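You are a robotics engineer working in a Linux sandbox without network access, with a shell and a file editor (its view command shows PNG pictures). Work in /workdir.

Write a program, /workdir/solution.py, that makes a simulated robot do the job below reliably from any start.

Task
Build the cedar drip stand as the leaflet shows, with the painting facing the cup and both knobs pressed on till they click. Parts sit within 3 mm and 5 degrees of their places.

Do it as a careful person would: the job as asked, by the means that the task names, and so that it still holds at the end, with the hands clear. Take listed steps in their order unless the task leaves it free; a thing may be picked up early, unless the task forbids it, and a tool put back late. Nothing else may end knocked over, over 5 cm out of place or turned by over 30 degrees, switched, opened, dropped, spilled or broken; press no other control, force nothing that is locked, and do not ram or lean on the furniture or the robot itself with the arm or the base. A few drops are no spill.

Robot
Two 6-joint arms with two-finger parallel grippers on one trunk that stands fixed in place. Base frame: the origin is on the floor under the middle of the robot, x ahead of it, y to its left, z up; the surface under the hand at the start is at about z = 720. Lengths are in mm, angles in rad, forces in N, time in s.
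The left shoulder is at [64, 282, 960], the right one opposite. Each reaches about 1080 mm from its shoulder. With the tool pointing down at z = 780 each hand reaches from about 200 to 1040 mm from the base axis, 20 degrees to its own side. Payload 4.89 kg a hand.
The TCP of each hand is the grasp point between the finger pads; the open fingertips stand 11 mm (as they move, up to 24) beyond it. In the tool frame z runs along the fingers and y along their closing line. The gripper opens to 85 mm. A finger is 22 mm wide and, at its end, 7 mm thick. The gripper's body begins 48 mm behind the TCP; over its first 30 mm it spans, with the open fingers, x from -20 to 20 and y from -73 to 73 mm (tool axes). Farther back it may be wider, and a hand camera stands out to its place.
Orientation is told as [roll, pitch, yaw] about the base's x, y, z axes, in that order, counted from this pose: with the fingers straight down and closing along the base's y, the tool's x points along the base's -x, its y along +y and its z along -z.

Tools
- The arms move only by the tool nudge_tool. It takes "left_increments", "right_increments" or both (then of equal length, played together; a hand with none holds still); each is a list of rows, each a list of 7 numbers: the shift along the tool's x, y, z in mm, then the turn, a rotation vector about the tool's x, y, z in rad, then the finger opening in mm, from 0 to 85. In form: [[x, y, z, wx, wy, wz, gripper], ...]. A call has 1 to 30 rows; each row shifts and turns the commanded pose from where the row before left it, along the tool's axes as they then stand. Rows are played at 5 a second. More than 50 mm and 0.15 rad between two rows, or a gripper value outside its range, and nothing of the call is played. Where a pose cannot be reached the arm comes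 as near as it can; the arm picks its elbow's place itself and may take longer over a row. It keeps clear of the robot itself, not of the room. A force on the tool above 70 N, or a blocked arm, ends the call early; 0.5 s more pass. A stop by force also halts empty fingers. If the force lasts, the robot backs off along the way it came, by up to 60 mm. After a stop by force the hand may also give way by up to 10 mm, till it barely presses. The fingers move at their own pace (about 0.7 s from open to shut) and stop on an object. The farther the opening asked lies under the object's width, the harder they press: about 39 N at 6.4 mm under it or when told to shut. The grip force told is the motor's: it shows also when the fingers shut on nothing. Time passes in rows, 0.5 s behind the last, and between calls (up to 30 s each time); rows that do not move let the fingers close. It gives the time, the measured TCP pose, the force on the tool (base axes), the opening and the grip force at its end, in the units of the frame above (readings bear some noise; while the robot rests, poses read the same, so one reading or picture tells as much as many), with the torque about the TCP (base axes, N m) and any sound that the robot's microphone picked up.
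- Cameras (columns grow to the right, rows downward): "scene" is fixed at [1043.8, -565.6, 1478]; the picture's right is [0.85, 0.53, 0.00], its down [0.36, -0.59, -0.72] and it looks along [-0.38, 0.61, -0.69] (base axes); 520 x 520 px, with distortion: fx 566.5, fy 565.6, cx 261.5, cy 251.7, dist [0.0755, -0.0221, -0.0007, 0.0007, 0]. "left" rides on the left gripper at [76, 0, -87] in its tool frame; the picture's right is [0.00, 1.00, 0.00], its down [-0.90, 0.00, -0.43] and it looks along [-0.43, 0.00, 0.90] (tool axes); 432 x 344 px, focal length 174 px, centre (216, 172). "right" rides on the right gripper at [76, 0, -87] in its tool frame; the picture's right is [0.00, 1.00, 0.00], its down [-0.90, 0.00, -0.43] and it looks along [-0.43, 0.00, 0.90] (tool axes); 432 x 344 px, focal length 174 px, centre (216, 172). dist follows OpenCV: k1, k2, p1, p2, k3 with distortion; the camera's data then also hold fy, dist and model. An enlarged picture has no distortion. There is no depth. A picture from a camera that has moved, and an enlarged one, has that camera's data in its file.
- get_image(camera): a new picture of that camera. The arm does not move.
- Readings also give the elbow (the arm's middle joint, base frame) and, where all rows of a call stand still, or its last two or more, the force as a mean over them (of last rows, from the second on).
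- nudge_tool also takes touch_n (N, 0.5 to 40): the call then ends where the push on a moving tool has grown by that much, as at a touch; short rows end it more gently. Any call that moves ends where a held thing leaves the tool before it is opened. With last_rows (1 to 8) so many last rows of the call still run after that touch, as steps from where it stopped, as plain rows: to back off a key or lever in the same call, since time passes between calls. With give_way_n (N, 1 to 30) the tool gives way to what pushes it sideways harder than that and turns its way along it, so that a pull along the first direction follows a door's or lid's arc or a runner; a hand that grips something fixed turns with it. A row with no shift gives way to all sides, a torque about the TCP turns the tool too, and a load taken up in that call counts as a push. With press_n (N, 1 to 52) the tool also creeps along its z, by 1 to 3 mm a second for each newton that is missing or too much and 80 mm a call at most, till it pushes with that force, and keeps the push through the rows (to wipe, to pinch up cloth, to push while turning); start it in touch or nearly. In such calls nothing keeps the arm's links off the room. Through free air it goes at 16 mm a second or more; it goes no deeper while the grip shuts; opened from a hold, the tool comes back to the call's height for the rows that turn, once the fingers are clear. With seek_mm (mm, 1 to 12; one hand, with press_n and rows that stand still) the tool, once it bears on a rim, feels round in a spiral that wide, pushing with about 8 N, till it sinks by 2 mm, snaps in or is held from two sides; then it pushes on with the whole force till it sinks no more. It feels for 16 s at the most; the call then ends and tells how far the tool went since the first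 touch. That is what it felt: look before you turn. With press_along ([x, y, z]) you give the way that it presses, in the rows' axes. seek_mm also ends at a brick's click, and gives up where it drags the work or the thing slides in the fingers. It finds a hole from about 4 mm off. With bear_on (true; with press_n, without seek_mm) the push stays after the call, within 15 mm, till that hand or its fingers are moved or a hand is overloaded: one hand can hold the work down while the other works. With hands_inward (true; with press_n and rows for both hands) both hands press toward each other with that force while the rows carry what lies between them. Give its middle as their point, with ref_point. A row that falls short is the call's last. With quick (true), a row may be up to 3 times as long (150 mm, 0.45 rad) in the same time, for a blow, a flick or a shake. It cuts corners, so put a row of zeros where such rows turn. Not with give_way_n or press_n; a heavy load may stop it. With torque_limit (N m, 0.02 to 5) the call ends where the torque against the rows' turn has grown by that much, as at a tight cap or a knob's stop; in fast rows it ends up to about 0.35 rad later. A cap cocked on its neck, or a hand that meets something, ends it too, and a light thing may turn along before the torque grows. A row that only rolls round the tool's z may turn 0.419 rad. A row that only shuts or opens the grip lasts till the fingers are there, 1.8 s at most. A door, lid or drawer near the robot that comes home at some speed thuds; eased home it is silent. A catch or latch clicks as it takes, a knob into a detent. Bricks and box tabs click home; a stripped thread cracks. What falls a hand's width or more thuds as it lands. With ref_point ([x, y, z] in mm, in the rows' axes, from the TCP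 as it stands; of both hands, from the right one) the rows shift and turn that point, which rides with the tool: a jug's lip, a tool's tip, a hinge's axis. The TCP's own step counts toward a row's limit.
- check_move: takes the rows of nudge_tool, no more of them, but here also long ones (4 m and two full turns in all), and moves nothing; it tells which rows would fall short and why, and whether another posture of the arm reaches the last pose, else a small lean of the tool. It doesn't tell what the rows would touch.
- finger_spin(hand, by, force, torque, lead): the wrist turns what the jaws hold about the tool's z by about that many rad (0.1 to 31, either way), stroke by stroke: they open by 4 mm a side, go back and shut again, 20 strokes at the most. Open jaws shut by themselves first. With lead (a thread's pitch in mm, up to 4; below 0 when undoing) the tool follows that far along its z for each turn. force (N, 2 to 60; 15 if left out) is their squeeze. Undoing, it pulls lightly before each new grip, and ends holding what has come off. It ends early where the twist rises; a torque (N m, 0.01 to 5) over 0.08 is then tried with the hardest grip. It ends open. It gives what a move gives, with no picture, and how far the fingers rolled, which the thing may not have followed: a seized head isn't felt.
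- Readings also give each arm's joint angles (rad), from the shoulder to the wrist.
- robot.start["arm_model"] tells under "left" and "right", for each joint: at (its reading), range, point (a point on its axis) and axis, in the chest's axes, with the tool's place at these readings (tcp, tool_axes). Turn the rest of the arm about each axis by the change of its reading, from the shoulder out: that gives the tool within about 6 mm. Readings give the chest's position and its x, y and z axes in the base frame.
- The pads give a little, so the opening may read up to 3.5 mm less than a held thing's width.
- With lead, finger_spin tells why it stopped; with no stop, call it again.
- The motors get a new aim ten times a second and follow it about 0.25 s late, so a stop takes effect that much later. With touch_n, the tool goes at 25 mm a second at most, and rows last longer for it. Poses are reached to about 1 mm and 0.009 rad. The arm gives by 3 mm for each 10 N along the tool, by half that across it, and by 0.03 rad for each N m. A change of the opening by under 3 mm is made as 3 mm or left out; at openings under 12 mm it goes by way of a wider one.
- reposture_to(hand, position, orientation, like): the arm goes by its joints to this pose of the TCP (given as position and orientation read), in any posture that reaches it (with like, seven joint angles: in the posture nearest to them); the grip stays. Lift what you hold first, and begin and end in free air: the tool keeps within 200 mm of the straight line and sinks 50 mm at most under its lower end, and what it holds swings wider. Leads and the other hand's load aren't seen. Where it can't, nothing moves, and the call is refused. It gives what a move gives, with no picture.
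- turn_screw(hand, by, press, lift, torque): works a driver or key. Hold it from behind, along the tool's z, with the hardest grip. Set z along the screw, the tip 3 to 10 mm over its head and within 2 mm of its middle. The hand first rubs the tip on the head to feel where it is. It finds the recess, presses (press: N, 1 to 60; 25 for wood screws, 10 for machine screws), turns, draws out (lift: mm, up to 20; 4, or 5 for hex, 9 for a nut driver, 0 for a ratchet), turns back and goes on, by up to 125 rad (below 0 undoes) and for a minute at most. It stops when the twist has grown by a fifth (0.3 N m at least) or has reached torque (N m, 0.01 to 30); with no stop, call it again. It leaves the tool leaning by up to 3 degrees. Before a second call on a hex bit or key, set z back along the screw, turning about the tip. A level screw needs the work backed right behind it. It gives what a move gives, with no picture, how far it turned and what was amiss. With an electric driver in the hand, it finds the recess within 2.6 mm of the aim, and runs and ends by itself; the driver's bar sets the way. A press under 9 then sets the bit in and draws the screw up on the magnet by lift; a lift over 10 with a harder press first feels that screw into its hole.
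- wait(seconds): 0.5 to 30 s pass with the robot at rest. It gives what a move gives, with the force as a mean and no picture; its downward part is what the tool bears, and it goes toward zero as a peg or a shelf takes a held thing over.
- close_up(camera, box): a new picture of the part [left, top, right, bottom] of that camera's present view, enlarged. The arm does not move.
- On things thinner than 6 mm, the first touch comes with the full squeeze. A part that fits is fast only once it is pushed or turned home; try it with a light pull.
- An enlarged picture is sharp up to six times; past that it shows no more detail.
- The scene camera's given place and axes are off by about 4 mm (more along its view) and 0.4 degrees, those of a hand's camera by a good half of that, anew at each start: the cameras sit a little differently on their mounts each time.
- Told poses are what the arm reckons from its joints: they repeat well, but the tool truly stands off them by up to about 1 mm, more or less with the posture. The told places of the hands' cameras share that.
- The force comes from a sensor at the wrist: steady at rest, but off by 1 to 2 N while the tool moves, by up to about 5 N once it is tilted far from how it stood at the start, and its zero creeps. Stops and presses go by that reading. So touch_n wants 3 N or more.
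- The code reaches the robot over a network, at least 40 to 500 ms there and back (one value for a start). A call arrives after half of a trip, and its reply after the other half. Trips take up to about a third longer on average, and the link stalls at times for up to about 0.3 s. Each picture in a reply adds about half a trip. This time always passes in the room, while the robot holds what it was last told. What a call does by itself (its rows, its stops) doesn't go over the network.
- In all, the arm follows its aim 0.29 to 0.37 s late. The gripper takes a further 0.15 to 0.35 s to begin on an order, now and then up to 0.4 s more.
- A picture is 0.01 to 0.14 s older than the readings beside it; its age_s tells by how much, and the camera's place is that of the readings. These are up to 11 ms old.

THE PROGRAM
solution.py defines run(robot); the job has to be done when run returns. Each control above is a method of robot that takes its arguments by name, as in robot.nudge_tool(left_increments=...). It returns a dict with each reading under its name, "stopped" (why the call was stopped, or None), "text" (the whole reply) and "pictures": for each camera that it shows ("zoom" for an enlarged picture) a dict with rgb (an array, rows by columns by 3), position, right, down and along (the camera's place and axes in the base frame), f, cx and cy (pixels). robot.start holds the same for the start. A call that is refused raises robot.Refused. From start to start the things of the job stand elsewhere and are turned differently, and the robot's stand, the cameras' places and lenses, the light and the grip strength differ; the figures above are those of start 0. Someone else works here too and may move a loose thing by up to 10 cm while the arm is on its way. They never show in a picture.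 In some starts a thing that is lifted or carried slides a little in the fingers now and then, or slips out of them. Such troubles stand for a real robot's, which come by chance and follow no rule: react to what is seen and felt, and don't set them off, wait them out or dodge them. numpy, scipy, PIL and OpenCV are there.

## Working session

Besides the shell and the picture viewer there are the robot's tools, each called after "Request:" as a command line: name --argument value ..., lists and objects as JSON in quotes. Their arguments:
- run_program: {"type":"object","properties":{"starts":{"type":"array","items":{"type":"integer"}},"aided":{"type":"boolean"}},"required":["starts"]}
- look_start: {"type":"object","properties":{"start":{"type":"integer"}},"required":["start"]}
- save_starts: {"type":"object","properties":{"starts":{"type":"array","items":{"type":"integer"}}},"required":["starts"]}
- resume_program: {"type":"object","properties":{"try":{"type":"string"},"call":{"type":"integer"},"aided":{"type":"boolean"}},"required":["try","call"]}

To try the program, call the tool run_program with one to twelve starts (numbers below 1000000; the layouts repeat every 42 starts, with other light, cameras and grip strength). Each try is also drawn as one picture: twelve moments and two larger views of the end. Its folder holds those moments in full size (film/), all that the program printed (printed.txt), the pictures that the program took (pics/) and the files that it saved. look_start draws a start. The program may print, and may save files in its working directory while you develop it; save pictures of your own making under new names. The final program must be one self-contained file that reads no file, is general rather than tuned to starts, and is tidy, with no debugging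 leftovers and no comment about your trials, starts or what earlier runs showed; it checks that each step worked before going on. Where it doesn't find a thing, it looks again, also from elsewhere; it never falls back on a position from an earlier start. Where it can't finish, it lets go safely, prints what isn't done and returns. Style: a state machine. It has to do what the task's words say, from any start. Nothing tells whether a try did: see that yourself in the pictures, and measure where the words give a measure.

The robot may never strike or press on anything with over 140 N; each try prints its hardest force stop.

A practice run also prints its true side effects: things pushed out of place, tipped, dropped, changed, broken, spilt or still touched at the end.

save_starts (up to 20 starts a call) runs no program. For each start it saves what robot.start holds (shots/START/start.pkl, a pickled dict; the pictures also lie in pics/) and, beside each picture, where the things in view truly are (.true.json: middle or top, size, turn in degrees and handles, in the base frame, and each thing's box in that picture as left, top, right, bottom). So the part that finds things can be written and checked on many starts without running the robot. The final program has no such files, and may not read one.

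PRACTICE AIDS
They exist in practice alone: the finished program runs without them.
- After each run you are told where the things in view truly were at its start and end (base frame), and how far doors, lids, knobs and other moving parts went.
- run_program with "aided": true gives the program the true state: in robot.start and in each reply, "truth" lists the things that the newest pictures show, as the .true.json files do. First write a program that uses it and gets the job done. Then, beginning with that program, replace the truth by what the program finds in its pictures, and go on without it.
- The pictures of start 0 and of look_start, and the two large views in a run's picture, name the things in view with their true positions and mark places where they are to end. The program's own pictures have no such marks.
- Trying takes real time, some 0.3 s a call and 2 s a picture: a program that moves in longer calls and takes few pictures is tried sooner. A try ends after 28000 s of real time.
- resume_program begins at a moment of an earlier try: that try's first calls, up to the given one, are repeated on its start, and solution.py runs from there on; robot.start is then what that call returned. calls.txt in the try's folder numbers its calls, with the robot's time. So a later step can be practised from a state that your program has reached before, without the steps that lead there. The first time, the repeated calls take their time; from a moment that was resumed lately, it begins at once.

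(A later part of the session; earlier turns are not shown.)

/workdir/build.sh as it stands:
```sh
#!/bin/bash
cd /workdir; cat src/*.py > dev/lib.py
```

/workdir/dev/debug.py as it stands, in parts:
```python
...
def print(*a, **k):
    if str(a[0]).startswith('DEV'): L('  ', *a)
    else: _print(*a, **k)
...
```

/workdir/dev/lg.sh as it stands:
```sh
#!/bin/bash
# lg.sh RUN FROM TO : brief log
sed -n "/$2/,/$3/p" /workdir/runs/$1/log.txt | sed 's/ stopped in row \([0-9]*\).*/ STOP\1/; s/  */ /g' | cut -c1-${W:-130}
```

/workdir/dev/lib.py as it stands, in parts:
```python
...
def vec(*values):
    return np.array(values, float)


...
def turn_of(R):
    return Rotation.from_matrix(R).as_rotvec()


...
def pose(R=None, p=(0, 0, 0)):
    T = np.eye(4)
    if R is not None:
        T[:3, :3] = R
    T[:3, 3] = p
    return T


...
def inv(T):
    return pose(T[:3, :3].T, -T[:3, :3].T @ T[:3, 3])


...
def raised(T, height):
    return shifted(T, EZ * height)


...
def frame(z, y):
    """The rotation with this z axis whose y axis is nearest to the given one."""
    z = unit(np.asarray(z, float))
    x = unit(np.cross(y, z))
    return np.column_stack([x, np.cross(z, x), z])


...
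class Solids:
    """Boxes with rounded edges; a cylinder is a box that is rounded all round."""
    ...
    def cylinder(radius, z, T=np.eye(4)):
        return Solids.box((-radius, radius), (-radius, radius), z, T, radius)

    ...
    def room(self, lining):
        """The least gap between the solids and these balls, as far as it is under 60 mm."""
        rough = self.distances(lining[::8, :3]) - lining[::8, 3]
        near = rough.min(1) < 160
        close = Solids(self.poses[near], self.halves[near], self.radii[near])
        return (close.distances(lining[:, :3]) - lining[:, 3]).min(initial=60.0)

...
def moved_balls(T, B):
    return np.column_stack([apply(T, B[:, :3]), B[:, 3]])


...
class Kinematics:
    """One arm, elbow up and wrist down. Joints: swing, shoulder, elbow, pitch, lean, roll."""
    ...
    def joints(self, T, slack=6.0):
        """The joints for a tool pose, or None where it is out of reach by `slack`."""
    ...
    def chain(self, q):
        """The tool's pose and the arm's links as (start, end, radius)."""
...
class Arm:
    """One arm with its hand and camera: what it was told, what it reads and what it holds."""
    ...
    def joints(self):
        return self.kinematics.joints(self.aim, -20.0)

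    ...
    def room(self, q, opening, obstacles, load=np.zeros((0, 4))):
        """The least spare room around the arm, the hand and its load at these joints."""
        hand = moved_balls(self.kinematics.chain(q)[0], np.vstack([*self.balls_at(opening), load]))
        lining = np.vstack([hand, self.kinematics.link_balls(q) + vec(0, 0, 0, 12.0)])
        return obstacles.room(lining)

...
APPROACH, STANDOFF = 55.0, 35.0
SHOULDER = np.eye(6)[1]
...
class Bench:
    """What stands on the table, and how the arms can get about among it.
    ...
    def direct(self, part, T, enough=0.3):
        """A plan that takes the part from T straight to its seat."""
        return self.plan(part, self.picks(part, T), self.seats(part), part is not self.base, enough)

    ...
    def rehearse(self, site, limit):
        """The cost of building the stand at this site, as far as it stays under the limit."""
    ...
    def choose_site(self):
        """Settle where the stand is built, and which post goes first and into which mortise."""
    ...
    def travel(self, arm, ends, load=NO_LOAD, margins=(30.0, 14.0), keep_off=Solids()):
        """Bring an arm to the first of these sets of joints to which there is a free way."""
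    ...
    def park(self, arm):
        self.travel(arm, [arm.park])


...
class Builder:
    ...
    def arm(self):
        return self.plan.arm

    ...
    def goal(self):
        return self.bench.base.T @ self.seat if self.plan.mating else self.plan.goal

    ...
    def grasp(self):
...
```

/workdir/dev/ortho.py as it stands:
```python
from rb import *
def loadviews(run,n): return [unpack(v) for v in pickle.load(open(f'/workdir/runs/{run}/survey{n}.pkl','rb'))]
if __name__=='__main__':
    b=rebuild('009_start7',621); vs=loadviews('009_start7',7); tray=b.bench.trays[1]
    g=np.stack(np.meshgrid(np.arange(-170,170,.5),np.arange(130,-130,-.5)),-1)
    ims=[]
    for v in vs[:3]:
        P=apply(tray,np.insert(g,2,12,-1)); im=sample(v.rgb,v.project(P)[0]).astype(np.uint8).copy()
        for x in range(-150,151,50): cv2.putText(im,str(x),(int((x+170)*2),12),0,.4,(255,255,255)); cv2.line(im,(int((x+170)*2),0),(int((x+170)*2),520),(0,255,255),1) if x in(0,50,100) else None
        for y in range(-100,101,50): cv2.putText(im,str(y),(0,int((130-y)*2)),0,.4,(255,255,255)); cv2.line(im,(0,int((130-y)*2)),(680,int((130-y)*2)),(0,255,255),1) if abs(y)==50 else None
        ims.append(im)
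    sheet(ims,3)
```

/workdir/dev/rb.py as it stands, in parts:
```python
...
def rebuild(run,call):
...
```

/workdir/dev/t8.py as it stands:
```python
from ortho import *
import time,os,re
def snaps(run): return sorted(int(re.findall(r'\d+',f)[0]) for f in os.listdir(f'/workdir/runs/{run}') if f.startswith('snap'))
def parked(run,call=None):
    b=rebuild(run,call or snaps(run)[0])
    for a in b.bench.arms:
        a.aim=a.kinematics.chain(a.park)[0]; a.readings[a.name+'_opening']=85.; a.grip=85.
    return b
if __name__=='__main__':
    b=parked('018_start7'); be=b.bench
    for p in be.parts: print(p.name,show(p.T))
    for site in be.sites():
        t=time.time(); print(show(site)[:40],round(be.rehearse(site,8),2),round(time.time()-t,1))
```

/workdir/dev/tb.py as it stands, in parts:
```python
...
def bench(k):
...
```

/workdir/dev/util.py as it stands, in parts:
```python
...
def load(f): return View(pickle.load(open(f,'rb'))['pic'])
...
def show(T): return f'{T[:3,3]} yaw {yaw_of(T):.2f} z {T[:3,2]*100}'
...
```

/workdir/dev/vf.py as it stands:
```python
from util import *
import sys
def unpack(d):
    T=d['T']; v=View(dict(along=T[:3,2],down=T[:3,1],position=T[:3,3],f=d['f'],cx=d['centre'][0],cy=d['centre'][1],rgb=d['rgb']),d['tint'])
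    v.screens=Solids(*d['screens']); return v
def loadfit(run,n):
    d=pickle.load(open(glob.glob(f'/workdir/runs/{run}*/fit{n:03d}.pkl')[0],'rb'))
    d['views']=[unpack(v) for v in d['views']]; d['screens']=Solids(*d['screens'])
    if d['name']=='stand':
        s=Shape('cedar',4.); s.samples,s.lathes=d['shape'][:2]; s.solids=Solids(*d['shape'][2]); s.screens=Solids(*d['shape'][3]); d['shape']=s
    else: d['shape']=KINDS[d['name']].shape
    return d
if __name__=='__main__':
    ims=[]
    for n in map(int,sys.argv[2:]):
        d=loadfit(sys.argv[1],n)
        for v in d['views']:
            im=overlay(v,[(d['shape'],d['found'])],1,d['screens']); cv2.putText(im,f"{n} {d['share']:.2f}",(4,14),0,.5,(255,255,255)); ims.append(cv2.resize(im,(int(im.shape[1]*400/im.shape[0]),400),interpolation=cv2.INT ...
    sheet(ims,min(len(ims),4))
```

```bash
cd /workdir/dev && python - <<'E'
import cv2,numpy as np
a=cv2.imread('/workdir/runs/032_start58/film.png')[600:]; b=cv2.imread('/workdir/runs/032_start46/film.png')[600:]
cv2.imwrite('/workdir/pics/m.png',np.vstack([a,b]))
E
ls /workdir/runs/032_start58 /workdir/runs/032_start58/film | grep -v "^fit" | tr '\n' ' '; cat cr.py; cat rb.py; W=200 ./lg.sh 032_start46 "== lift .panel. call 151" "== align .panel. call 226"
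```

```text
/workdir/runs/032_start58: calls.txt film film.png log.txt pics printed.txt snap114.pkl snap145.pkl snap166.pkl snap24.pkl snap48.pkl snap77.pkl solution.py survey1.pkl survey2.pkl survey3.pkl survey4.pkl way118.pkl way149.pkl way170.pkl way28.pkl way52.pkl way81.pkl  /workdir/runs/032_start58/film: 00_0s.png 01_21s.png 02_74s.png 03_96s.png 04_114s.png 05_146s.png 06_185s.png 07_243s.png 08_290s.png 09_356s.png 10_447s.png 11_529s.png """crops of a survey around a point: cr.py run n x y z ..."""
from t8 import *
import sys
def crops(run,n,p,r=110,size=300,mask=None):
    out=[]
    for v in loadviews(run,n):
        u,d=v.project(np.array([p],float)); u=u[0]; h=r*v.f/d[0]
        if (u<0).any() or (u>v.size).any(): continue
        M=np.float32([[2*h/size,0,u[0]-h],[0,2*h/size,u[1]-h]])
        src=v.rgb if mask is None else np.dstack([v.material(mask)*255]*3)
        out.append(cv2.warpAffine(np.clip(src,0,255).astype(np.uint8),M,(size,size),flags=cv2.WARP_INVERSE_MAP|cv2.INTER_CUBIC))
    return out
if __name__=='__main__':
    a=sys.argv[1:]; ims=[]
    while a:
        c=crops(a[0],int(a[1]),list(map(float,a[2:5])))[:5]; ims+=c+[np.zeros((300,300,3),np.uint8)]*(5-len(c)); a=a[5:]
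    sheet(ims,5)
"""rebuild a Builder from a snapshot"""
from vf import *
class Fake:
    Refused=RuntimeError
    def __init__(s,start): s.start=start
def rebuild(run,call):
    s=pickle.load(open(f'/workdir/runs/{run}/{call if isinstance(call,str) else "snap%d"%call}.pkl','rb'))
    b=Builder(Fake(s['start'])); be=b.bench
    be.parts[:]=[p for p in be.parts if p.name in s.get('names',[p.name])]
    for p,(T,done,seat) in zip(be.parts,s['parts']): p.T,p.done,p.seat=T,done,seat
    be.fixtures,be.bounds,be.middle,be.trays,be.bare_wood,be.site=Solids(*s['fixtures']),Solids(*s['bounds']),s['middle'],s['trays'],s['bare'],s['site']
    b.lookout.table=s['table']; be.table=Solids.box((-365,415),(-545,560),(-40,0),be.middle)
    for a,v in zip(be.arms,s['arms']): a.mount,a.tint,a.aim,a.grip,a.calibrated=v
    return b
== lift [panel] call 151 cpu 121
 152 t=426.0 nudge r n=3 p=[ 680.5 -260.1 883. ] F=[ 0.5 -0.2 -0.3] o=6.0 
 fit#55 panel views 1 share 0.86 n 112 moved [ 1.12 -0.12 0.46] [-0.29 -0.07 0.21] 0.0s
 fit#56 panel views 1 share 0.95 n 112 moved [ 0.45 -0.18 -0.33] [-0.07 1.89 0.61] 0.1s
== carry [panel] call 153 cpu 121
 154 t=431.9 nudge r n=21 p=[ 732.3 -87.1 1055.5] F=[ 0.2 -0.3 0.4] o=6.0 
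== align [panel] call 154 cpu 121
 156 t=438.9 nudge l n=21 p=[ 785.8 44.6 1118.5] F=[-2.3 -0.3 -0.8] o=85.2 
 158 t=447.1 nudge l n=30 p=[ 512.8 51.6 1264.8] F=[-0.2 0.1 2.1] o=85.2 
 159 t=452.4 nudge l n=22 p=[ 552.2 -6.7 1081.6] F=[-0.4 0.3 2.4] o=85.2 
 fit#57 stand views 1 share 0.61 n 692 moved [-0.81 -1.46 0. ] [ 0.04 -0. 0.01] 0.1s
 fit#58 stand views 1 share 0.62 n 889 moved [ 0.19 -2.03 -0.3 ] [-0.04 0.04 -0.17] 0.1s
 fit#59 post views 2 share 0.56 n 677 moved [ 0.08 0.04 -0.08] [0.02 0.01 0.04] 0.1s
 fit#60 post views 2 share 0.66 n 846 moved [-0.02 -0.02 -0.18] [-0.07 0.07 0.01] 0.1s
 fit#61 panel views 2 share 0.67 n 928 moved [ 1.05 -0.66 -4.94] [ 0.27 -1.45 -0.67] 0.1s
 fit#62 panel views 2 share 0.85 n 935 moved [ 1.21 -0.64 -7.18] [ 0.26 -1.39 -0.73] 0.7s
 fit#63 panel views 2 share 0.75 n 933 moved [ 2.7 -0.39 -7.13] [ 1.16 178.61 0.41] 0.5s
== carry [panel] call 160 cpu 126
 161 t=455.8 nudge r n=1 p=[ 732. -85.2 1062.4] F=[ 0.4 -0.7 -0.2] o=6.0 
== align [panel] call 161 cpu 126
 164 t=464.1 nudge l n=26 p=[ 669.9 79.1 1076.5] F=[-1.6 -0.6 1. ] o=85.2 
 fit#64 stand views 1 share 0.64 n 893 moved [ 0.2 -0.06 -0.24] [-0.05 0.04 -0.08] 0.1s
 fit#65 stand views 1 share 0.62 n 682 moved [-0.07 0.91 0.07] [ 0.04 -0.05 0.34] 0.1s
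 fit#66 post views 2 share 0.56 n 631 moved [-0.11 -0.02 0.4 ] [-0.03 0.02 0.07] 0.1s
 fit#67 post views 2 share 0.67 n 878 moved [-0.09 0.02 -0.26] [-0.06 0.07 -0.01] 0.1s
 fit#68 panel views 2 share 0.84 n 936 moved [ 0.28 -0.49 0.03] [ 0.11 -0.01 -0.2 ] 0.1s
 fit#69 panel views 2 share 0.83 n 936 moved [ 0.28 -0.49 0.03] [ 0.11 -0.01 -0.2 ] 0.7s
 fit#70 panel views 2 share 0.74 n 931 moved [ 0.29 -0.36 0.03] [ 0.31 179.99 0.18] 0.5s
 166 t=467.2 nudge r n=1 p=[ 731.8 -85.4 1062.4] F=[ 0.2 -0.1 0. ] o=6.0 
 167 t=469.6 nudge r n=7 {'touch_n': 5.0} p=[ 730.8 -85.6 1035.6] F=[0.3 0. 0.4] o=6.0 
 170 t=478.0 nudge l n=25 p=[ 529.6 -16.7 1079.7] F=[ 0.3 -0.2 2.7] o=85.2 
 fit#71 stand views 1 share 0.72 n 756 moved [-0.5 0.75 -0.08] [0.09 0.03 0.28] 0.1s
 fit#72 stand views 1 share 0.60 n 829 moved [-0.23 -0.16 -0.19] [-0.03 0.1 -0.06] 0.1s
 fit#73 post views 2 share 0.64 n 704 moved [ 0.1 0.09 -0.07] [ 0.07 -0.03 -0.08] 0.1s
 fit#74 post views 2 share 0.67 n 814 moved [-0.14 0.03 -0.1 ] [0. 0.14 0.11] 0.1s
 fit#75 panel views 2 share 0.85 n 701 moved [-0.34 1.22 -0.02] [-0. -0.02 0.46] 0.1s
== insert [panel] call 171 cpu 131
 172 t=485.6 nudge l n=28 p=[ 450.5 524.6 1189.8] F=[ 0.1 0. -0.5] o=85.2 
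 173 t=487.5 nudge r n=5 p=[ 763. -118.8 1024. ] F=[0.4 0.5 0.5] o=6.0 
 174 t=488.7 nudge r n=1 p=[ 763.3 -118.8 1021.1] F=[1.3 0.5 0.2] o=6.0 
 175 t=490.8 nudge r n=8 {'touch_n': 3.0} p=[ 763.4 -119.1 1017.6] F=[ 1.1 -0.4 1.8] o=6.0 STOP7
 176 t=496.4 nudge r n=23 {'touch_n': 5.0} p=[ 732.7 -86.8 1023.4] F=[-0.2 0. 0. ] o=6.0 
 177 t=498.1 nudge r n=4 {'touch_n': 5.0} p=[ 732.5 -86.5 1017.2] F=[-0.1 0.5 0.9] o=6.0 
 178 t=500.4 nudge r n=7 {'touch_n': 5.0} p=[731.1 -85.5 996.7] F=[-0.1 -0.2 0.3] o=6.0 
 179 t=507.4 nudge r n=30 {'touch_n': 6.0} p=[730.3 -85.4 921.4] F=[-0.3 -0.3 0.4] o=6.0 
 180 t=512.6 nudge r n=25 {'touch_n': 6.0} p=[730.3 -85.6 873.3] F=[ 0.8 -0.1 2. ] o=6.0 STOP22
 DEV short 6.1
 181 t=514.3 nudge r n=5 {'touch_n': 10.0} p=[730.4 -85.6 873.3] F=[ 0.5 -0.2 2.4] o=6.0 STOP4
 DEV short 6.1
 182 t=516.1 nudge r n=5 {'touch_n': 15.0} p=[730.6 -85.7 873.3] F=[ 0.9 -0.4 2.7] o=6.0 STOP5
 DEV short 6.1
 183 t=522.7 nudge r n=28 p=[ 731.2 -84.7 1034.7] F=[ 0.7 -0.2 0.1] o=6.0 
 185 t=531.0 nudge l n=28 p=[778.7 21.3 919.9] F=[-3.1 -1.1 -0.8] o=85.2 
 187 t=538.3 nudge l n=15 p=[690.9 12.8 962.6] F=[-1.4 -0.1 2. ] o=85.2 
 fit#76 stand views 1 share 0.67 n 813 moved [-0.43 -0.86 -0.03] [ 0.15 -0.13 -0.08] 0.1s
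 fit#77 stand views 1 share 0.73 n 1121 moved [-0.08 -0.29 -0.31] [ 0.11 0.06 -0.15] 0.1s
 fit#78 post views 2 share 0.62 n 1000 moved [-0.05 0.05 -0.03] [-0.06 0.06 -0.12] 0.1s
 fit#79 post views 2 share 0.78 n 750 moved [-0.06 -0. -0.19] [0.01 0.02 0.01] 0.1s
 fit#80 panel views 2 share 0.62 n 510 moved [-0.63 0.04 -0.37] [-0.13 0.05 -0.26] 0.1s
== insert [panel] call 188 cpu 137
 189 t=544.3 nudge l n=20 p=[ 448.9 524.2 1190. ] F=[-0.4 -0.2 0.3] o=85.2 
 190 t=546.2 nudge r n=5 p=[ 762.4 -119.2 1024.9] F=[0.5 0.3 0.2] o=6.0 
 191 t=547.4 nudge r n=1 p=[ 762.9 -119.4 1023. ] F=[ 0.9 -0.7 2.9] o=6.0 
 192 t=549.1 nudge r n=8 {'touch_n': 3.0} p=[ 763. -119.7 1022. ] F=[ 0.4 -0.2 1.6] o=6.0 STOP5
 193 t=552.8 nudge r n=23 {'touch_n': 5.0} p=[ 748.3 -104.5 1030. ] F=[0.4 0. 4.2] o=6.0 STOP14
 194 t=554.3 nudge r n=13 {'touch_n': 5.0} p=[ 746.9 -103.1 1030. ] F=[0.2 0.1 0.1] o=6.0 STOP4
 195 t=556.2 nudge r n=30 {'touch_n': 6.0} p=[ 746.8 -103. 1024.5] F=[-0.3 0. 1.6] o=6.0 STOP6
 DEV short 158.2
 196 t=558.5 nudge r n=6 p=[ 731.8 -86.5 1035.6] F=[ 0.1 -0.6 -0.1] o=6.0 
 198 t=567.2 nudge l n=28 p=[781.3 22.4 920.2] F=[-3.7 -1. -0.2] o=85.2 
 200 t=574.1 nudge l n=15 p=[692.4 13.3 963. ] F=[-1.8 -0.6 1.9] o=85.2 
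 fit#81 stand views 1 share 0.67 n 830 moved [-0.27 -0.29 -0.11] [ 0.14 -0.06 0.21] 0.1s
 fit#82 stand views 1 share 0.70 n 1112 moved [ 0.1 0.54 -0.64] [0.02 0.14 0.02] 0.1s
 fit#83 post views 2 share 0.61 n 1022 moved [ 0. 0.04 -0.07] [-0.05 0.07 -0.27] 0.1s
 fit#84 post views 2 share 0.77 n 732 moved [ 0.01 0.04 -0.22] [0.04 0.02 0.35] 0.1s
 fit#85 panel views 2 share 0.65 n 515 moved [ 0.02 -1.55 -1.91] [-0.46 -0.24 -0.07] 0.1s
== insert [panel] call 201 cpu 142
 202 t=580.0 nudge l n=20 p=[ 450.1 524.8 1189.5] F=[-0.1 0.2 -0.1] o=85.2 
 203 t=582.0 nudge r n=5 p=[ 762.5 -121.8 1026.4] F=[ 0.4 0.1 -0.1] o=6.0 
 204 t=583.1 nudge r n=1 p=[ 762.5 -122.1 1024.6] F=[ 0.9 -0.1 3.7] o=6.0 
 205 t=584.2 nudge r n=1 p=[ 762.2 -121.7 1024.1] F=[ 0.9 -0.2 4.4] o=6.0 
 206 t=585.9 nudge r n=7 {'touch_n': 3.0} p=[ 762.9 -121.9 1023. ] F=[0.2 0.2 2.2] o=6.4 STOP5
 207 t=589.2 nudge r n=23 {'touch_n': 5.0} p=[ 751. -108.6 1029.5] F=[0.3 0.9 3.8] o=6.4 STOP13
 208 t=592.8 nudge r n=15 {'touch_n': 5.0} p=[ 737.2 -92.7 1023.5] F=[0.9 0.7 1.3] o=6.0 STOP14
 209 t=594.3 nudge r n=30 {'touch_n': 6.0} p=[ 737.7 -92.7 1022.1] F=[ 1.3 1.7 -0.3] o=6.0 STOP4
 DEV short 152.4
 210 t=598.8 nudge r n=30 {'touch_n': 10.0} p=[738.4 -92.8 987. ] F=[1.8 1.2 1.2] o=6.0 STOP18
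 DEV short 117.3
 211 t=602.2 nudge r n=30 {'touch_n': 15.0} p=[739.5 -92.4 967.7] F=[2.4 2.8 1.3] o=6.0 STOP13
 DEV short 98.0
 212 t=606.0 nudge r n=14 p=[ 733.8 -87.3 1037.3] F=[-0.2 -0.6 0.3] o=6.0 
 214 t=614.3 nudge l n=28 p=[783.2 22.8 921.3] F=[-3.5 -1.4 -0.5] o=85.2 
 216 t=621.7 nudge l n=15 p=[693.6 13.5 964.1] F=[-1.2 -0.1 1.6] o=85.2 
 fit#86 stand views 1 share 0.10 n 823 moved [-0.75 1.15 -0.04] [0.02 0.03 0.15] 0.1s
 fit#87 stand views 1 share 0.12 n 1117 moved [ 0.21 1.25 -0.01] [ 0.06 -0.02 0.1 ] 0.1s
!! SETBACK the stand is not where it was
== recover [panel] call 217 cpu 147
 218 t=624.0 nudge r n=4 p=[ 733.3 -85.8 1062.1] F=[ 0.2 -0.1 -0.3] o=6.0 
 219 t=629.0 nudge l n=20 p=[ 450.1 525.1 1189.4] F=[-0.6 0.5 0.1] o=85.2 
 220 t=630.1 nudge l n=1 p=[ 450.2 525.1 1189.4] F=[-0.4 0.2 0.2] o=85.2 
 221 t=633.1 nudge l n=10 p=[ 617.2 371.5 1074.7] F=[-0.7 0.2 -0.5] o=85.2 
 223 t=638.8 nudge l n=22 p=[ 847.2 282.3 1073.9] F=[-0.4 0.4 -0.3] o=85.2 
 225 t=645.2 nudge l n=25 p=[ 450.2 524.7 1190.8] F=[0.3 0.9 0.4] o=85.2 
 fit#88 base views 2 share 0.24 n 722 moved [-0.63 -0.17 -0.15] [0.07 0. 0.42] 0.1s
 fit#89 stand views 2 share 0.58 n 1303 moved [24.13 -0.04 -0.07] [ 0.02 -0.08 0.44] 7.0s
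 fit#90 base views 2 share 0.51 n 929 moved [24.02 -0.22 0.06] [ 0.06 -0.09 0.62] 3.1s
 fit#91 post views 2 share 0.41 n 202 moved [ 0.28 -0.27 -0.92] [-0.02 -0. -0.03] 0.1s
 fit#92 post views 2 share 0.57 n 396 moved [ 0.14 0.34 -0.18] [-0. -0.03 -0.04] 0.1s
== carry [panel] call 225 cpu 159
 226 t=657.8 nudge r n=2 p=[ 714.7 -103.8 1064.5] F=[0.5 0. 0.6] o=6.0 
== align [panel] call 226 cpu 159
```

View /workdir/pics/m.png

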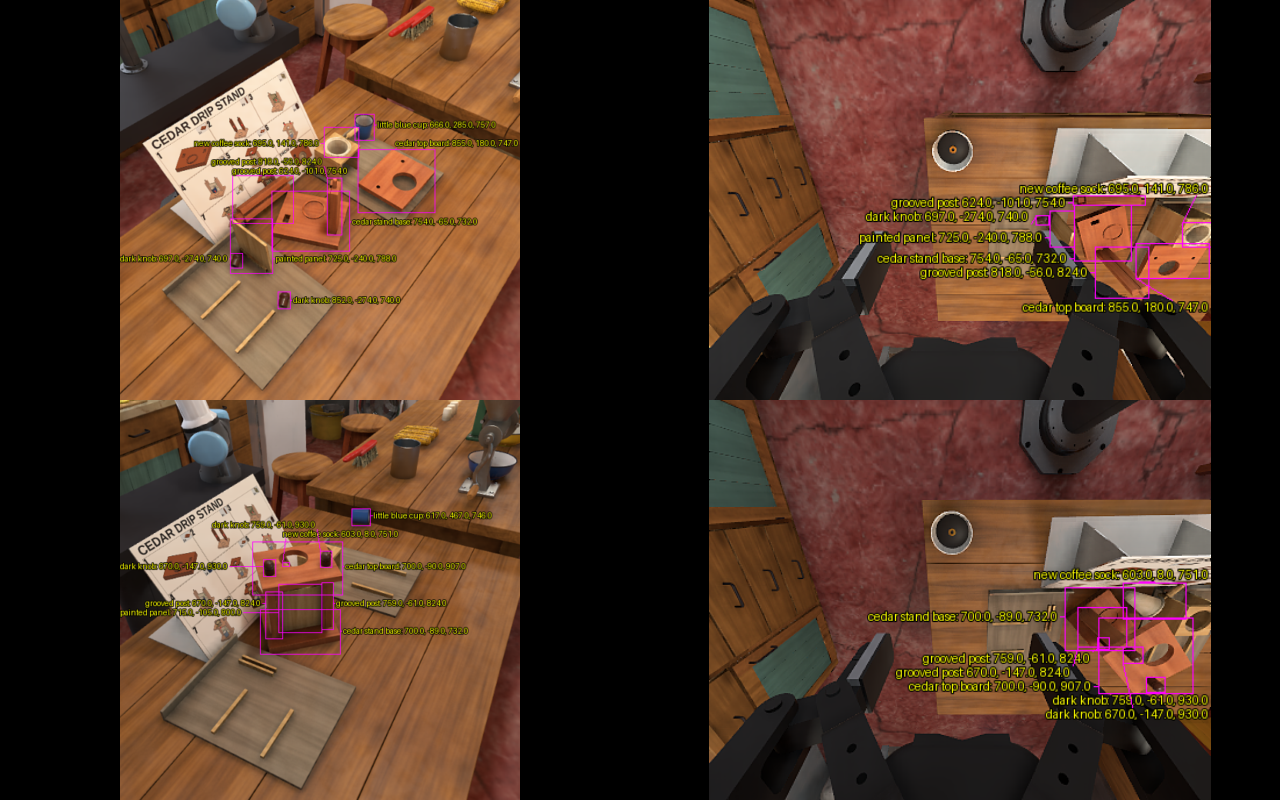

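```bash
cd /workdir/dev && sed -n 90,96p ../runs/032_start54/calls.txt | cut -c1-300; cat > s1.py <<'E'
from rb import *
b=rebuild('032_start54','way84'); be=b.bench; arm=be.arms[1]; part=be.parts[1]
plan=be.direct(part,part.T); print(plan.grasp.T[:3,3], plan.grasp.T[:3,2])
P=raised(plan.goal@plan.grasp.T,part.kind.entry+STANDOFF); q=arm.kinematics.joints(P)
def selfroom(arm,q,opening=24):
    T,links=arm.kinematics.chain(q); out=[]
    for a,b_,r in links[:3]:
        s=Solids.cylinder(r,(-0.7*r,np.linalg.norm(b_-a)+0.7*r),pose(frame(b_-a,vec(.3,.5,.8)),a))
        out.append(s.room(moved_balls(T,arm.body_balls)))
    return np.round(out,1)
for l in (0,.06,.13,.18,.2,.23,.36):
    qq=q+l*SHOULDER; print(l,np.degrees(qq).round(),arm.kinematics.chain(qq)[0][:3,3].round(),selfroom(arm,qq))
E
python s1.py
```

```text
90 262.6 s nudge_tool
91 264.3 s nudge_tool
92 264.8 s close_up
93 272.0 s nudge_tool
94 273.9 s nudge_tool
95 274.9 s nudge_tool
96 276.3 s nudge_tool
[ -0.   -11.52 112.74] [ 0.    0.94 -0.34]
0 [ 33.  31.  61.   3. -70. -94.] [788. -53. 906.] [60.  24.4 12.6]
0.06 [ 33.  34.  61.   3. -70. -94.] [786. -54. 948.] [60.  25.7 12.6]
0.13 [ 33.  38.  61.   3. -70. -94.] [781. -58. 997.] [60.  26.8 12.6]
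0.18 [ 33.  41.  61.   3. -70. -94.] [ 775.  -61. 1032.] [60.  27.4 12.6]
0.2 [ 33.  42.  61.   3. -70. -94.] [ 773.  -63. 1046.] [60.  27.5 12.6]
0.23 [ 33.  44.  61.   3. -70. -94.] [ 768.  -66. 1066.] [60.  27.7 12.6]
0.36 [ 33.  51.  61.   3. -70. -94.] [ 744.  -82. 1153.] [60.  27.8 12.6]
```

```bash
cd /workdir && cp solution.py bak/solution_032.py && mkdir -p bak/src_032 && cp src/* bak/src_032/ && ./build.sh && { cat dev/lib.py; cat <<'E'

import pickle
def run(robot):
    readings=dict(robot.start); out=[]
    arm=Arm(robot,'right',readings)
    left=Arm(robot,'left',readings)
    be=Bench([left,arm]); be.park(left)
    q0=np.radians([10,55,80,0,0,0.])
    be.travel(arm,[q0])
    for pitch,elbow in ((0,80),(-50,60),(-60,110),(50,80),(80,110)):
      for lean in (-74,-66,-58,-45,0,58,74):
        for roll in range(-150,180,30):
            if lean in (0,58) and roll%90: continue
            q=np.radians([10,55,elbow,pitch,lean,roll]); q1=q.copy(); q1[4]=0
            qs=list(np.linspace(arm.joints,q1,9))+list(np.linspace(q1,q,21)[1:])
            Ts=[arm.aim]+[arm.kinematics.chain(x)[0] for x in qs[1:]]
            steps=[inv(a)@b for a,b in zip(Ts,Ts[1:])]
            rows=[[*map(float,s[:3,3]),*map(float,turn_of(s[:3,:3])),85.] for s in steps]
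            try: t=robot.check_move(right_increments=rows)['text']
            except robot.Refused as e: t='REFUSED '+str(e)
            out.append((qs[1:],t))
    pickle.dump(out,open('checks.pkl','wb'))
    print(out[0][1][:600])
E
} > solution.py; python -m py_compile solution.py
```

```text
(no output)
```

Request:
run_program --starts '[0]' --aided true

```text
start 0: the program ran to its end; ended at 53 s after 307 calls; force stops 0; side effects: none; picture: runs/033_start0/film.png
truly, at the start (base frame, mm): cedar stand base middle [661.0, 38.0, 732.0], turned 7.0 degrees; grooved post middle [695.0, -292.0, 756.0], turned 90.0 degrees; grooved post middle [695.0, -229.0, 756.0], turned 90.0 degrees; painted panel middle [625.0, -140.0, 788.0], turned 180.0 degrees; little blue cup middle [500.0, 476.0, 749.0], turned 136.0 degrees; cedar top board middle [755.0, 280.0, 747.0], turned 90.0 degrees; new coffee sock middle [595.0, 241.0, 786.0], turned 180.0 degrees; dark knob middle [755.0, -152.0, 740.0], turned -129.0 degrees; dark knob middle [826.0, -40.0, 732.0], turned 36.0 degrees; drip stand leaflet middle [434.0, 35.0, 853.0], turned 90.0 degrees; sock board middle [685.0, 280.0, 769.0], turned 90.0 degrees; post board middle [685.0, -210.0, 735.0], turned 90.0 degrees; white collecting cup middle [385.0, -445.0, 745.0], turned 90.0 degrees
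truly, at the end (base frame, mm): cedar stand base middle [661.0, 38.0, 732.0], turned 7.0 degrees; grooved post middle [695.0, -292.0, 756.0], turned 90.0 degrees; grooved post middle [695.0, -229.0, 756.0], turned 90.0 degrees; painted panel middle [625.0, -140.0, 788.0], turned 180.0 degrees; little blue cup middle [500.0, 476.0, 749.0], turned 136.0 degrees; cedar top board middle [755.0, 280.0, 747.0], turned 90.0 degrees; new coffee sock middle [595.0, 241.0, 786.0], turned 180.0 degrees; dark knob middle [755.0, -152.0, 740.0], turned -129.0 degrees; dark knob middle [826.0, -40.0, 732.0], turned 36.0 degrees; post board middle [685.0, -210.0, 735.0], turned 90.0 degrees; drip stand leaflet middle [434.0, 35.0, 853.0], turned 90.0 degrees
right hand would fall short: row 25, 26, 27, 28 (row 25: the arm would meet the robot's body; short by 16.0 mm and 0.07 rad; no clear posture reaches the last pose from here; it does with the tool turned by [0.227, 0.0, 0.122] rad about the base axes)
```

```bash
cd /workdir/dev && cat > s2.py <<'E'
from rb import *
import re
b=rebuild('032_start54','way84'); arm=b.bench.arms[1]
def selfroom(arm,q):
    T,links=arm.kinematics.chain(q); out=[]
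    for a,b_,r in links[:3]:
        s=Solids.cylinder(r,(-0.7*r,np.linalg.norm(b_-a)+0.7*r),pose(frame(b_-a,vec(.3,.5,.8)),a))
        out.append(s.room(moved_balls(T,arm.body_balls)))
    return np.round(out,0)
out=pickle.load(open('../runs/033_start0/checks.pkl','rb'))
ok=[]
for qs,t in out:
    m=re.search(r'\(row (\d+): ([^;]*)',t)
    if m:
        i=int(m.group(1))-1; print(np.degrees(qs[i])[2:].round(), 'end',np.degrees(qs[-1])[4].round(), m.group(2)[:34], selfroom(arm,qs[i-1]), selfroom(arm,qs[i]))
    else: ok.append((selfroom(arm,qs[-1]).min(),np.degrees(qs[-1])[2:].round(),selfroom(arm,qs[-1])))
for o in sorted(ok,key=lambda o:o[0])[:12]: print('ok',o)
print(len(ok),out[5][1][:200])
E
python s2.py | awk 'NR%1==0' | cut -c1-140 | head -90
```

```text
[  80.    0.  -63. -150.] end -74.0 the arm would meet the robot's bod [60. 34. 14.] [60. 31. 13.]
[  80.    0.  -59. -120.] end -74.0 the arm would meet the robot's bod [60. 37. 15.] [60. 34. 14.]
[ 80.   0. -63. -90.] end -74.0 the arm would meet the robot's bod [60. 33. 14.] [60. 31. 14.]
[ 80.   0. -63.  30.] end -74.0 the arm would meet the robot's bod [60. 34. 14.] [60. 31. 13.]
[ 80.   0. -59.  60.] end -74.0 the arm would meet the robot's bod [60. 37. 15.] [60. 34. 14.]
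[ 80.   0. -63.  90.] end -74.0 the arm would meet the robot's bod [60. 33. 14.] [60. 31. 14.]
[  80.    0.  -63. -150.] end -66.0 the arm would meet the robot's bod [60. 33. 14.] [60. 31. 13.]
[  80.    0.  -59. -120.] end -66.0 the arm would meet the robot's bod [60. 36. 15.] [60. 34. 14.]
[ 80.   0. -63. -90.] end -66.0 the arm would meet the robot's bod [60. 33. 14.] [60. 31. 14.]
[ 80.   0. -63.  30.] end -66.0 the arm would meet the robot's bod [60. 33. 14.] [60. 31. 13.]
[ 80.   0. -59.  60.] end -66.0 the arm would meet the robot's bod [60. 36. 15.] [60. 34. 14.]
[ 80.   0. -63.  90.] end -66.0 the arm would meet the robot's bod [60. 33. 14.] [60. 31. 14.]
[  80.    0.  -58. -120.] end -58.0 the arm would meet the robot's bod [60. 37. 16.] [60. 35. 15.]
[ 80.   0. -58.  60.] end -58.0 the arm would meet the robot's bod [60. 37. 16.] [60. 35. 15.]
[  60.  -50.  -67. -150.] end -74.0 the arm would meet the robot's bod [60. 20. 13.] [60. 15. 13.]
[  60.  -50.  -63. -120.] end -74.0 the arm would meet the robot's bod [60. 25. 14.] [60. 20. 13.]
[ 60. -50. -67. -90.] end -74.0 the arm would meet the robot's bod [60. 20. 14.] [60. 15. 13.]
[ 60. -50. -67.  30.] end -74.0 the arm would meet the robot's bod [60. 20. 13.] [60. 15. 13.]
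[ 60. -50. -63.  60.] end -74.0 the arm would meet the robot's bod [60. 25. 14.] [60. 20. 13.]
[ 60. -50. -67.  90.] end -74.0 the arm would meet the robot's bod [60. 20. 14.] [60. 15. 13.]
[  60.  -50.  -63. -120.] end -66.0 the arm would meet the robot's bod [60. 25. 14.] [60. 20. 13.]
[ 60. -50. -66. -90.] end -66.0 the arm would meet the robot's bod [60. 20. 14.] [60. 16. 13.]
[ 60. -50. -66.  30.] end -66.0 the arm would meet the robot's bod [60. 21. 13.] [60. 16. 13.]
[ 60. -50. -63.  60.] end -66.0 the arm would meet the robot's bod [60. 25. 14.] [60. 20. 13.]
[ 60. -50. -66.  90.] end -66.0 the arm would meet the robot's bod [60. 20. 14.] [60. 16. 13.]
[ 110.  -60.  -63. -150.] end -74.0 the arm would meet the robot's bod [60. 23. 14.] [60. 21. 13.]
[ 110.  -60.  -59. -120.] end -74.0 the arm would meet the robot's bod [60. 27. 15.] [60. 24. 14.]
[110. -60. -67. -90.] end -74.0 the arm would meet the robot's bod [60. 21. 14.] [60. 21. 13.]
[110. -60. -63.  30.] end -74.0 the arm would meet the robot's bod [60. 23. 14.] [60. 21. 13.]
[110. -60. -59.  60.] end -74.0 the arm would meet the robot's bod [60. 27. 15.] [60. 24. 14.]
[110. -60. -67.  90.] end -74.0 the arm would meet the robot's bod [60. 21. 14.] [60. 21. 13.]
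[ 110.  -60.  -63. -150.] end -66.0 the arm would meet the robot's bod [60. 23. 14.] [60. 21. 13.]
[ 110.  -60.  -59. -120.] end -66.0 the arm would meet the robot's bod [60. 27. 15.] [60. 23. 14.]
[110. -60. -66. -90.] end -66.0 the arm would meet the robot's bod [60. 21. 14.] [60. 20. 13.]
[110. -60. -63.  30.] end -66.0 the arm would meet the robot's bod [60. 23. 14.] [60. 21. 13.]
[110. -60. -59.  60.] end -66.0 the arm would meet the robot's bod [60. 27. 15.] [60. 23. 14.]
[110. -60. -66.  90.] end -66.0 the arm would meet the robot's bod [60. 21. 14.] [60. 20. 13.]
[  80.   50.  -59. -120.] end -74.0 the arm would meet the robot's bod [60. 24. 15.] [60. 20. 14.]
[ 80.  50. -63. -90.] end -74.0 the arm would meet the robot's bod [60. 19. 14.] [60. 16. 14.]
[ 80.  50. -59.  60.] end -74.0 the arm would meet the robot's bod [60. 24. 15.] [60. 20. 14.]
[ 80.  50. -63.  90.] end -74.0 the arm would meet the robot's bod [60. 19. 14.] [60. 16. 14.]
[  80.   50.  -59. -120.] end -66.0 the arm would meet the robot's bod [60. 23. 15.] [60. 20. 14.]
[ 80.  50. -63. -90.] end -66.0 the arm would meet the robot's bod [60. 19. 14.] [60. 16. 14.]
[ 80.  50. -59.  60.] end -66.0 the arm would meet the robot's bod [60. 23. 15.] [60. 20. 14.]
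[ 80.  50. -63.  90.] end -66.0 the arm would meet the robot's bod [60. 19. 14.] [60. 16. 14.]
[  80.   50.  -58. -120.] end -58.0 the arm would meet the robot's bod [60. 24. 16.] [60. 21. 15.]
[ 80.  50. -58.  60.] end -58.0 the arm would meet the robot's bod [60. 24. 16.] [60. 21. 15.]
[ 110.   80.  -67. -150.] end -74.0 the arm would meet the robot's bod [60. 20. 13.] [60. 15. 13.]
[ 110.   80.  -63. -120.] end -74.0 the arm would meet the robot's bod [60. 25. 14.] [60. 20. 13.]
[110.  80. -67. -90.] end -74.0 the arm would meet the robot's bod [60.  8. 14.] [60.  1. 13.]
[110.  80. -70.   0.] end -74.0 the arm would meet the robot's bod [ 60. -11.  -3.] [ 60. -17. -11.]
[110.  80. -67.  30.] end -74.0 the arm would meet the robot's bod [60. 20. 13.] [60. 15. 13.]
[110.  80. -63.  60.] end -74.0 the arm would meet the robot's bod [60. 25. 14.] [60. 20. 13.]
[110.  80. -67.  90.] end -74.0 the arm would meet the robot's bod [60. 20. 14.] [60. 15. 13.]
[ 110.   80.  -66. -150.] end -66.0 the arm would meet the robot's bod [60. 21. 13.] [60. 16. 13.]
[ 110.   80.  -63. -120.] end -66.0 the arm would meet the robot's bod [60. 25. 14.] [60. 20. 13.]
[110.  80. -66.  30.] end -66.0 the arm would meet the robot's bod [60. 21. 13.] [60. 16. 13.]
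[110.  80. -63.  60.] end -66.0 the arm would meet the robot's bod [60. 25. 14.] [60. 20. 13.]
ok (np.float64(-39.0), array([110.,  80., -74., -30.]), array([ 60., -39., -32.]))
ok (np.float64(-33.0), array([110.,  80., -74., -60.]), array([ 60., -33.,   4.]))
ok (np.float64(-32.0), array([ 80.,   0., -74., -30.]), array([ 60., -22., -32.]))
ok (np.float64(-32.0), array([ 60., -50., -74., -30.]), array([ 60., -28., -32.]))
ok (np.float64(-32.0), array([110., -60., -74., -30.]), array([ 60., -19., -32.]))
ok (np.float64(-32.0), array([ 80.,  50., -74., -30.]), array([ 60., -32., -32.]))
ok (np.float64(-26.0), array([ 80.,   0., -66., -30.]), array([ 60., -13., -26.]))
ok (np.float64(-26.0), array([ 60., -50., -66., -30.]), array([ 60., -26., -26.]))
ok (np.float64(-26.0), array([110., -60., -66., -30.]), array([ 60., -21., -26.]))
ok (np.float64(-26.0), array([ 80.,  50., -66., -30.]), array([ 60., -21., -26.]))
ok (np.float64(-26.0), array([110.,  80., -66., -30.]), array([ 60., -26., -26.]))
ok (np.float64(-23.0), array([ 60., -50., -74.,   0.]), array([ 60., -23., -19.]))
247 every row is in reach
```

```bash
cd /workdir/dev && cat ed.py n1.py; ls ../runs | tr '\n' ' '; cat ../src/65_lever.py
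```

```text
def sub(path, a, b, n=1):
    s = open(path).read()
    assert s.count(a) >= 1, (path, a)
    assert n == 0 or s.count(a) == n, (path, a, s.count(a))
    open(path, 'w').write(s.replace(a, b))
G, S, V, A, P, B, K, U = ['/workdir/src/' + f for f in '10_geometry.py 20_shapes.py 30_vision.py 40_arm.py 50_parts.py 60_bench.py 70_lookout.py 80_builder.py'.split()]
from t8 import *
import sys,collections
def lastway(run,name,k=0):
    L=open(f'/workdir/runs/{run}/log.txt').read().split('\n')
    c=[int(re.search(r'call (\d+)',L[i-1]).group(1)) for i,l in enumerate(L) if 'SETBACK no grasp' in l and name in L[i-1]]
    return c[k]
CASES=[('021_start3','second post',0),('021_start7','cup',0),('021_start10','second knob',0),('021_start11','first knob',0)]
def case(run,name,k=0):
    b=parked(run,f'way{lastway(run,name,k)}'); part=next(p for p in b.bench.parts if p.name==name); return b,b.bench,part
if __name__=='__main__':
  for run,name,k in CASES:
    b,be,part=case(run,name,k); print('==',run,name,show(part.T)); print('   site',show(be.base.T))
    t=time.time(); picks=list(be.picks(part,part.T)); print('   picks',len(picks),round(time.time()-t,1))
    for arm,g,c in sorted(picks,key=lambda p:p[2])[:6]: print('     ',arm.name,round(c,2),g.T[:3,3],g.T[:3,2],(part.T@g.T)[:3,2])
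    print('   spots',np.array(be.free_spots(part)).round().tolist())
    for p in be.parts:
        if p is not part and p.T is not None and gap(p.T,part.T)[0]<250: print('   near',p.name,show(p.T))
002_start1 003_start6 004_start0 005_start0 006_start0 006_start10 007_start1 007_start11 007_start13 007_start17 007_start19 007_start2 007_start3 007_start6 007_start7 007_start9 008_start1 009_start0 009_start13 009_start2 009_start3 009_start6 009_start7 010_start2 011_start2 012_start13 013_start13 014_start13 015_start13 016_start13 017_start13 018_start13 018_start2 018_start4 018_start5 018_start6 018_start7 019_start6 020_start1 020_start10 020_start11 020_start3 020_start7 020_start8 021_start1 021_start10 021_start11 021_start3 021_start7 021_start8 022_start6 023_start2 024_start4 025_start1 026_start4 027_start6 028_start6 029_start2 030_start1 031_start4 032_start44 032_start46 032_start50 032_start54 032_start58 032_start60 033_start0 

class Scoop:
    """A way to take the panel where it lies flat with a gap under an edge.

    One pad goes slantwise under that edge, its tip `below` the panel, and the other fingertip
    comes onto the face. As the shut hand rises, the panel swings in between the pads.
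    """

    def __init__(self, part, edge, aside, skew, slant, below, side):
        up, out = part.T[:3, 1] * np.sign(part.T[2, 1]), part.T[:3, :3] @ edge
        half, sin, cos = abs(edge) @ vec(55, 0, PANEL_HEIGHT / 2), np.sin(rad(slant)), np.cos(rad(slant))
        rim = pose(frame(up, np.cross(up, out)), apply(part.T, part.kind.middle)) @ at(half, aside, -3)
        R, depth = frame(about(EZ, skew) @ -EX, side * EZ), below / sin - 11 * abs(np.sin(rad(skew)))

        def tool(opening):
            return pose(R, vec(-depth, 0, opening / 2) - R[:, 2] * fingertip(opening))

        self.opening, self.swing = (6 + below) / cos + 4, 2 * half * sin
        G = rim @ pose(about(EY, -slant)) @ tool(self.opening)
        self.entry = [shifted(G, out * by) for by in (below * cos / sin + 5, -2)]
        self.grasp = Grasp(inv(part.T) @ rim @ tool(6.0), 6.0, 0.0, 8.0)

    def cost(self, arm, obstacles):
        """What it costs this arm, whose fingertips may all but touch the ground."""
        start, end = self.entry
        poses = [raised(end, 2.5), raised(start, 2.5), raised(start, APPROACH), raised(end, self.swing + 35)]
        return arm.ease(poses, self.opening, obstacles)


def best_scoop(bench, part):
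    """The surest scoop for the panel, as (arm, scoop); or None."""
    best, least, options = None, np.inf, []
    ground = bench.table if part.T[1, 3] < bench.middle[1, 3] - 400 else bench.bounds
    obstacles = {arm: bench.obstacles(arm, [part], True, ground) for arm in bench.arms}
    for aside, skew, slant, below in itertools.product(range(-44, 45, 22), range(-48, 49, 16), (20, 32, 42, 52), (12, 8, 5, 3)):
        overlap = below / np.sin(rad(slant)) - abs(skew) / 8
        if 3.5 < overlap < 25:
            options.append((12 / overlap + (slant / 42) ** 4 + (aside / 60) ** 2, aside, skew, slant, below))
    for (doubt, *how), edge, side in itertools.product(sorted(options), (EZ, EX, -EX, -EZ), (1, -1)):
        if doubt > least:
            break
        scoop = Scoop(part, edge, *how, side)
        for arm in bench.arms:
            cost = doubt + scoop.cost(arm, obstacles[arm])
            if cost < least:
                best, least = (arm, scoop), cost
    return best


def slides(bench, part):
    """Ways, as poses at their bends, by which the flat panel can slide till it juts over the edge of what it lies on."""
    middle, around = apply(part.T, part.kind.middle), bench.things([part]) + bench.bounds
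    floors = [Solids.box((-155, 155), (-120, 120), (-TRAY_HEIGHT, 0), tray) for tray in bench.trays] + [bench.table]
    floor = min(floors, key=lambda solid: abs(solid.distances(middle[None] - 3 * EZ)).item())
    axes, rim = floor.poses[0, :3, :3], floor.halves[0] - 30
    lining = moved_balls(raised(part.T, 4), part.kind.balls) * (1, 1, 1, 1.3)
    least, ways = min(around.room(lining), 2.0) - 0.3, []
    for heading, length, axis, sign in itertools.product(range(0, 360, 30), (0, 30, 70, 120, 180), (0, 1), (1, -1)):
        via = axes @ about(EZ, heading) @ EX * length
        place = floor.local(middle + via)[0, 0]
        end = via + axes[:, axis] * (sign * rim[axis] - place[axis])
        if (length or not heading) and (abs(place) < rim + 12)[:2].all():
            ways.append((1.2 * length + np.linalg.norm(end - via), via, end))
    for _, via, end in sorted(ways, key=lambda way: way[0]):
        track = np.vstack([np.linspace(end, via, 30), np.linspace(via, 0 * via, 20)])
        if all(around.room(lining + (*shift, 0)) > least for shift in track):
            yield [shifted(part.T, shift) for shift in (0 * via, via, end)]


def best_slide(bench, part):
    """A slide after which the panel can be scooped, as (arm, tool poses, the panel's last pose); or None."""
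    seen, ends = part.T, []
    for way in slides(bench, part) if abs(seen[2, 1]) > 0.998 else []:
        if len(ends) < 6 and all(gap(way[-1], T)[0] > 35 for T in ends):
            ends.append(way[-1])
            part.T = way[-1]
            scoop, part.T = best_scoop(bench, part), seen
            for arm, roll in itertools.product(bench.arms, range(0, 360, 45)) if scoop else []:
                poses = [pose(DOWN @ about(EZ, roll), apply(T, part.kind.middle) + EZ * (3 + fingertip(20))) for T in way]
                track = [blend(a, b, t) for a, b in zip(poses, poses[1:]) for t in np.linspace(0, 1, 6)]
                if arm.ease(track + [raised(T, APPROACH) for T in poses], 20.0, bench.obstacles(arm, [part], True)) < 1:
                    return arm, poses, way[-1]
    return None
```

```bash
cd /workdir/dev && cat t8.py | head -40; cat > s3.py <<'E'
from t8 import *
import sys,lib
orig=Kinematics.joints
def limited(self,T,slack=6.0):
    q=orig(self,T,slack)
    return None if q is None or q[4]*self.side< -1.0+0.004*slack else q
for run in ['032_start54','032_start58','032_start44','032_start46','032_start50','032_start60']:
    c=min(int(re.search(r'snap(\d+)',f).group(1)) for f in glob.glob(f'/workdir/runs/{run}/snap*.pkl'))
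    for f in (orig,limited):
        Kinematics.joints=f
        b=parked(run,c); be=b.bench; t=time.time(); be.choose_site()
        print(run,f.__name__,show(be.site)[:40],round(be.rehearse(be.site,99),2),round(time.time()-t),flush=True)
E
python s3.py
```

```text
from ortho import *
import time,os,re
def snaps(run): return sorted(int(re.findall(r'\d+',f)[0]) for f in os.listdir(f'/workdir/runs/{run}') if f.startswith('snap'))
def parked(run,call=None):
    b=rebuild(run,call or snaps(run)[0])
    for a in b.bench.arms:
        a.aim=a.kinematics.chain(a.park)[0]; a.readings[a.name+'_opening']=85.; a.grip=85.
    return b
if __name__=='__main__':
    b=parked('018_start7'); be=b.bench
    for p in be.parts: print(p.name,show(p.T))
    for site in be.sites():
        t=time.time(); print(show(site)[:40],round(be.rehearse(site,8),2),round(time.time()-t,1))
032_start54 joints [732.57 -81.2  740.  ] yaw -145.33 z [   2.32 31
032_start54 limited [732.57 -81.2  740.  ] yaw -145.33 z [   2.32 35
032_start58 joints [753.19 -65.41 740.  ] yaw -153.94 z [   5.4 59
032_start58 limited [783.71 -65.39 740.  ] yaw -145.94 z [   5.41 65
032_start44 joints [ 740.4  -117.71  740.  ] yaw -165.21 z  2.28 35
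032_start44 limited [ 753.61 -117.85  740.  ] yaw 178.79 z [ 2.37 37
032_start46 joints [716.7  -71.32 740.  ] yaw -136.99 z [   1.86 35
032_start46 limited [716.7  -71.32 740.  ] yaw -136.99 z [   1.86 39
032_start50 joints [764.12 -33.28 740.  ] yaw -168.58 z [   2.52 42
032_start50 limited [764.12 -33.28 740.  ] yaw -168.58 z [   2.52 41
032_start60 joints [654.81 -64.82 740.  ] yaw -150.40 z [   2.37 30
032_start60 limited [655.88 -64.81 740.  ] yaw -134.40 z [   2.37 34
```

```bash
cd /workdir/dev && ls ../runs/032_start46/survey* && python cr.py 032_start58 4 622 -100 755 032_start46 6 615 465 745 032_start46 11 610 10 750 2>&1 | tail -3
```

```text
../runs/032_start46/survey1.pkl
../runs/032_start46/survey2.pkl
../runs/032_start46/survey3.pkl
../runs/032_start46/survey4.pkl
../runs/032_start46/survey5.pkl
../runs/032_start46/survey6.pkl
../runs/032_start46/survey7.pkl
../runs/032_start46/survey8.pkl
../runs/032_start46/survey9.pkl
    def loadviews(run,n): return [unpack(v) for v in pickle.load(open(f'/workdir/runs/{run}/survey{n}.pkl','rb'))]
                                                                 ~~~~^^^^^^^^^^^^^^^^^^^^^^^^^^^^^^^^^^^^^^^^^^^
FileNotFoundError: [Errno 2] No such file or directory: '/workdir/runs/032_start46/survey11.pkl'
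```

```bash
cd /workdir/dev && python cr.py 032_start58 4 622 -100 755 032_start46 5 615 465 745 032_start46 9 610 10 750 2>&1 | tail -3
```

```text
(no output)
```

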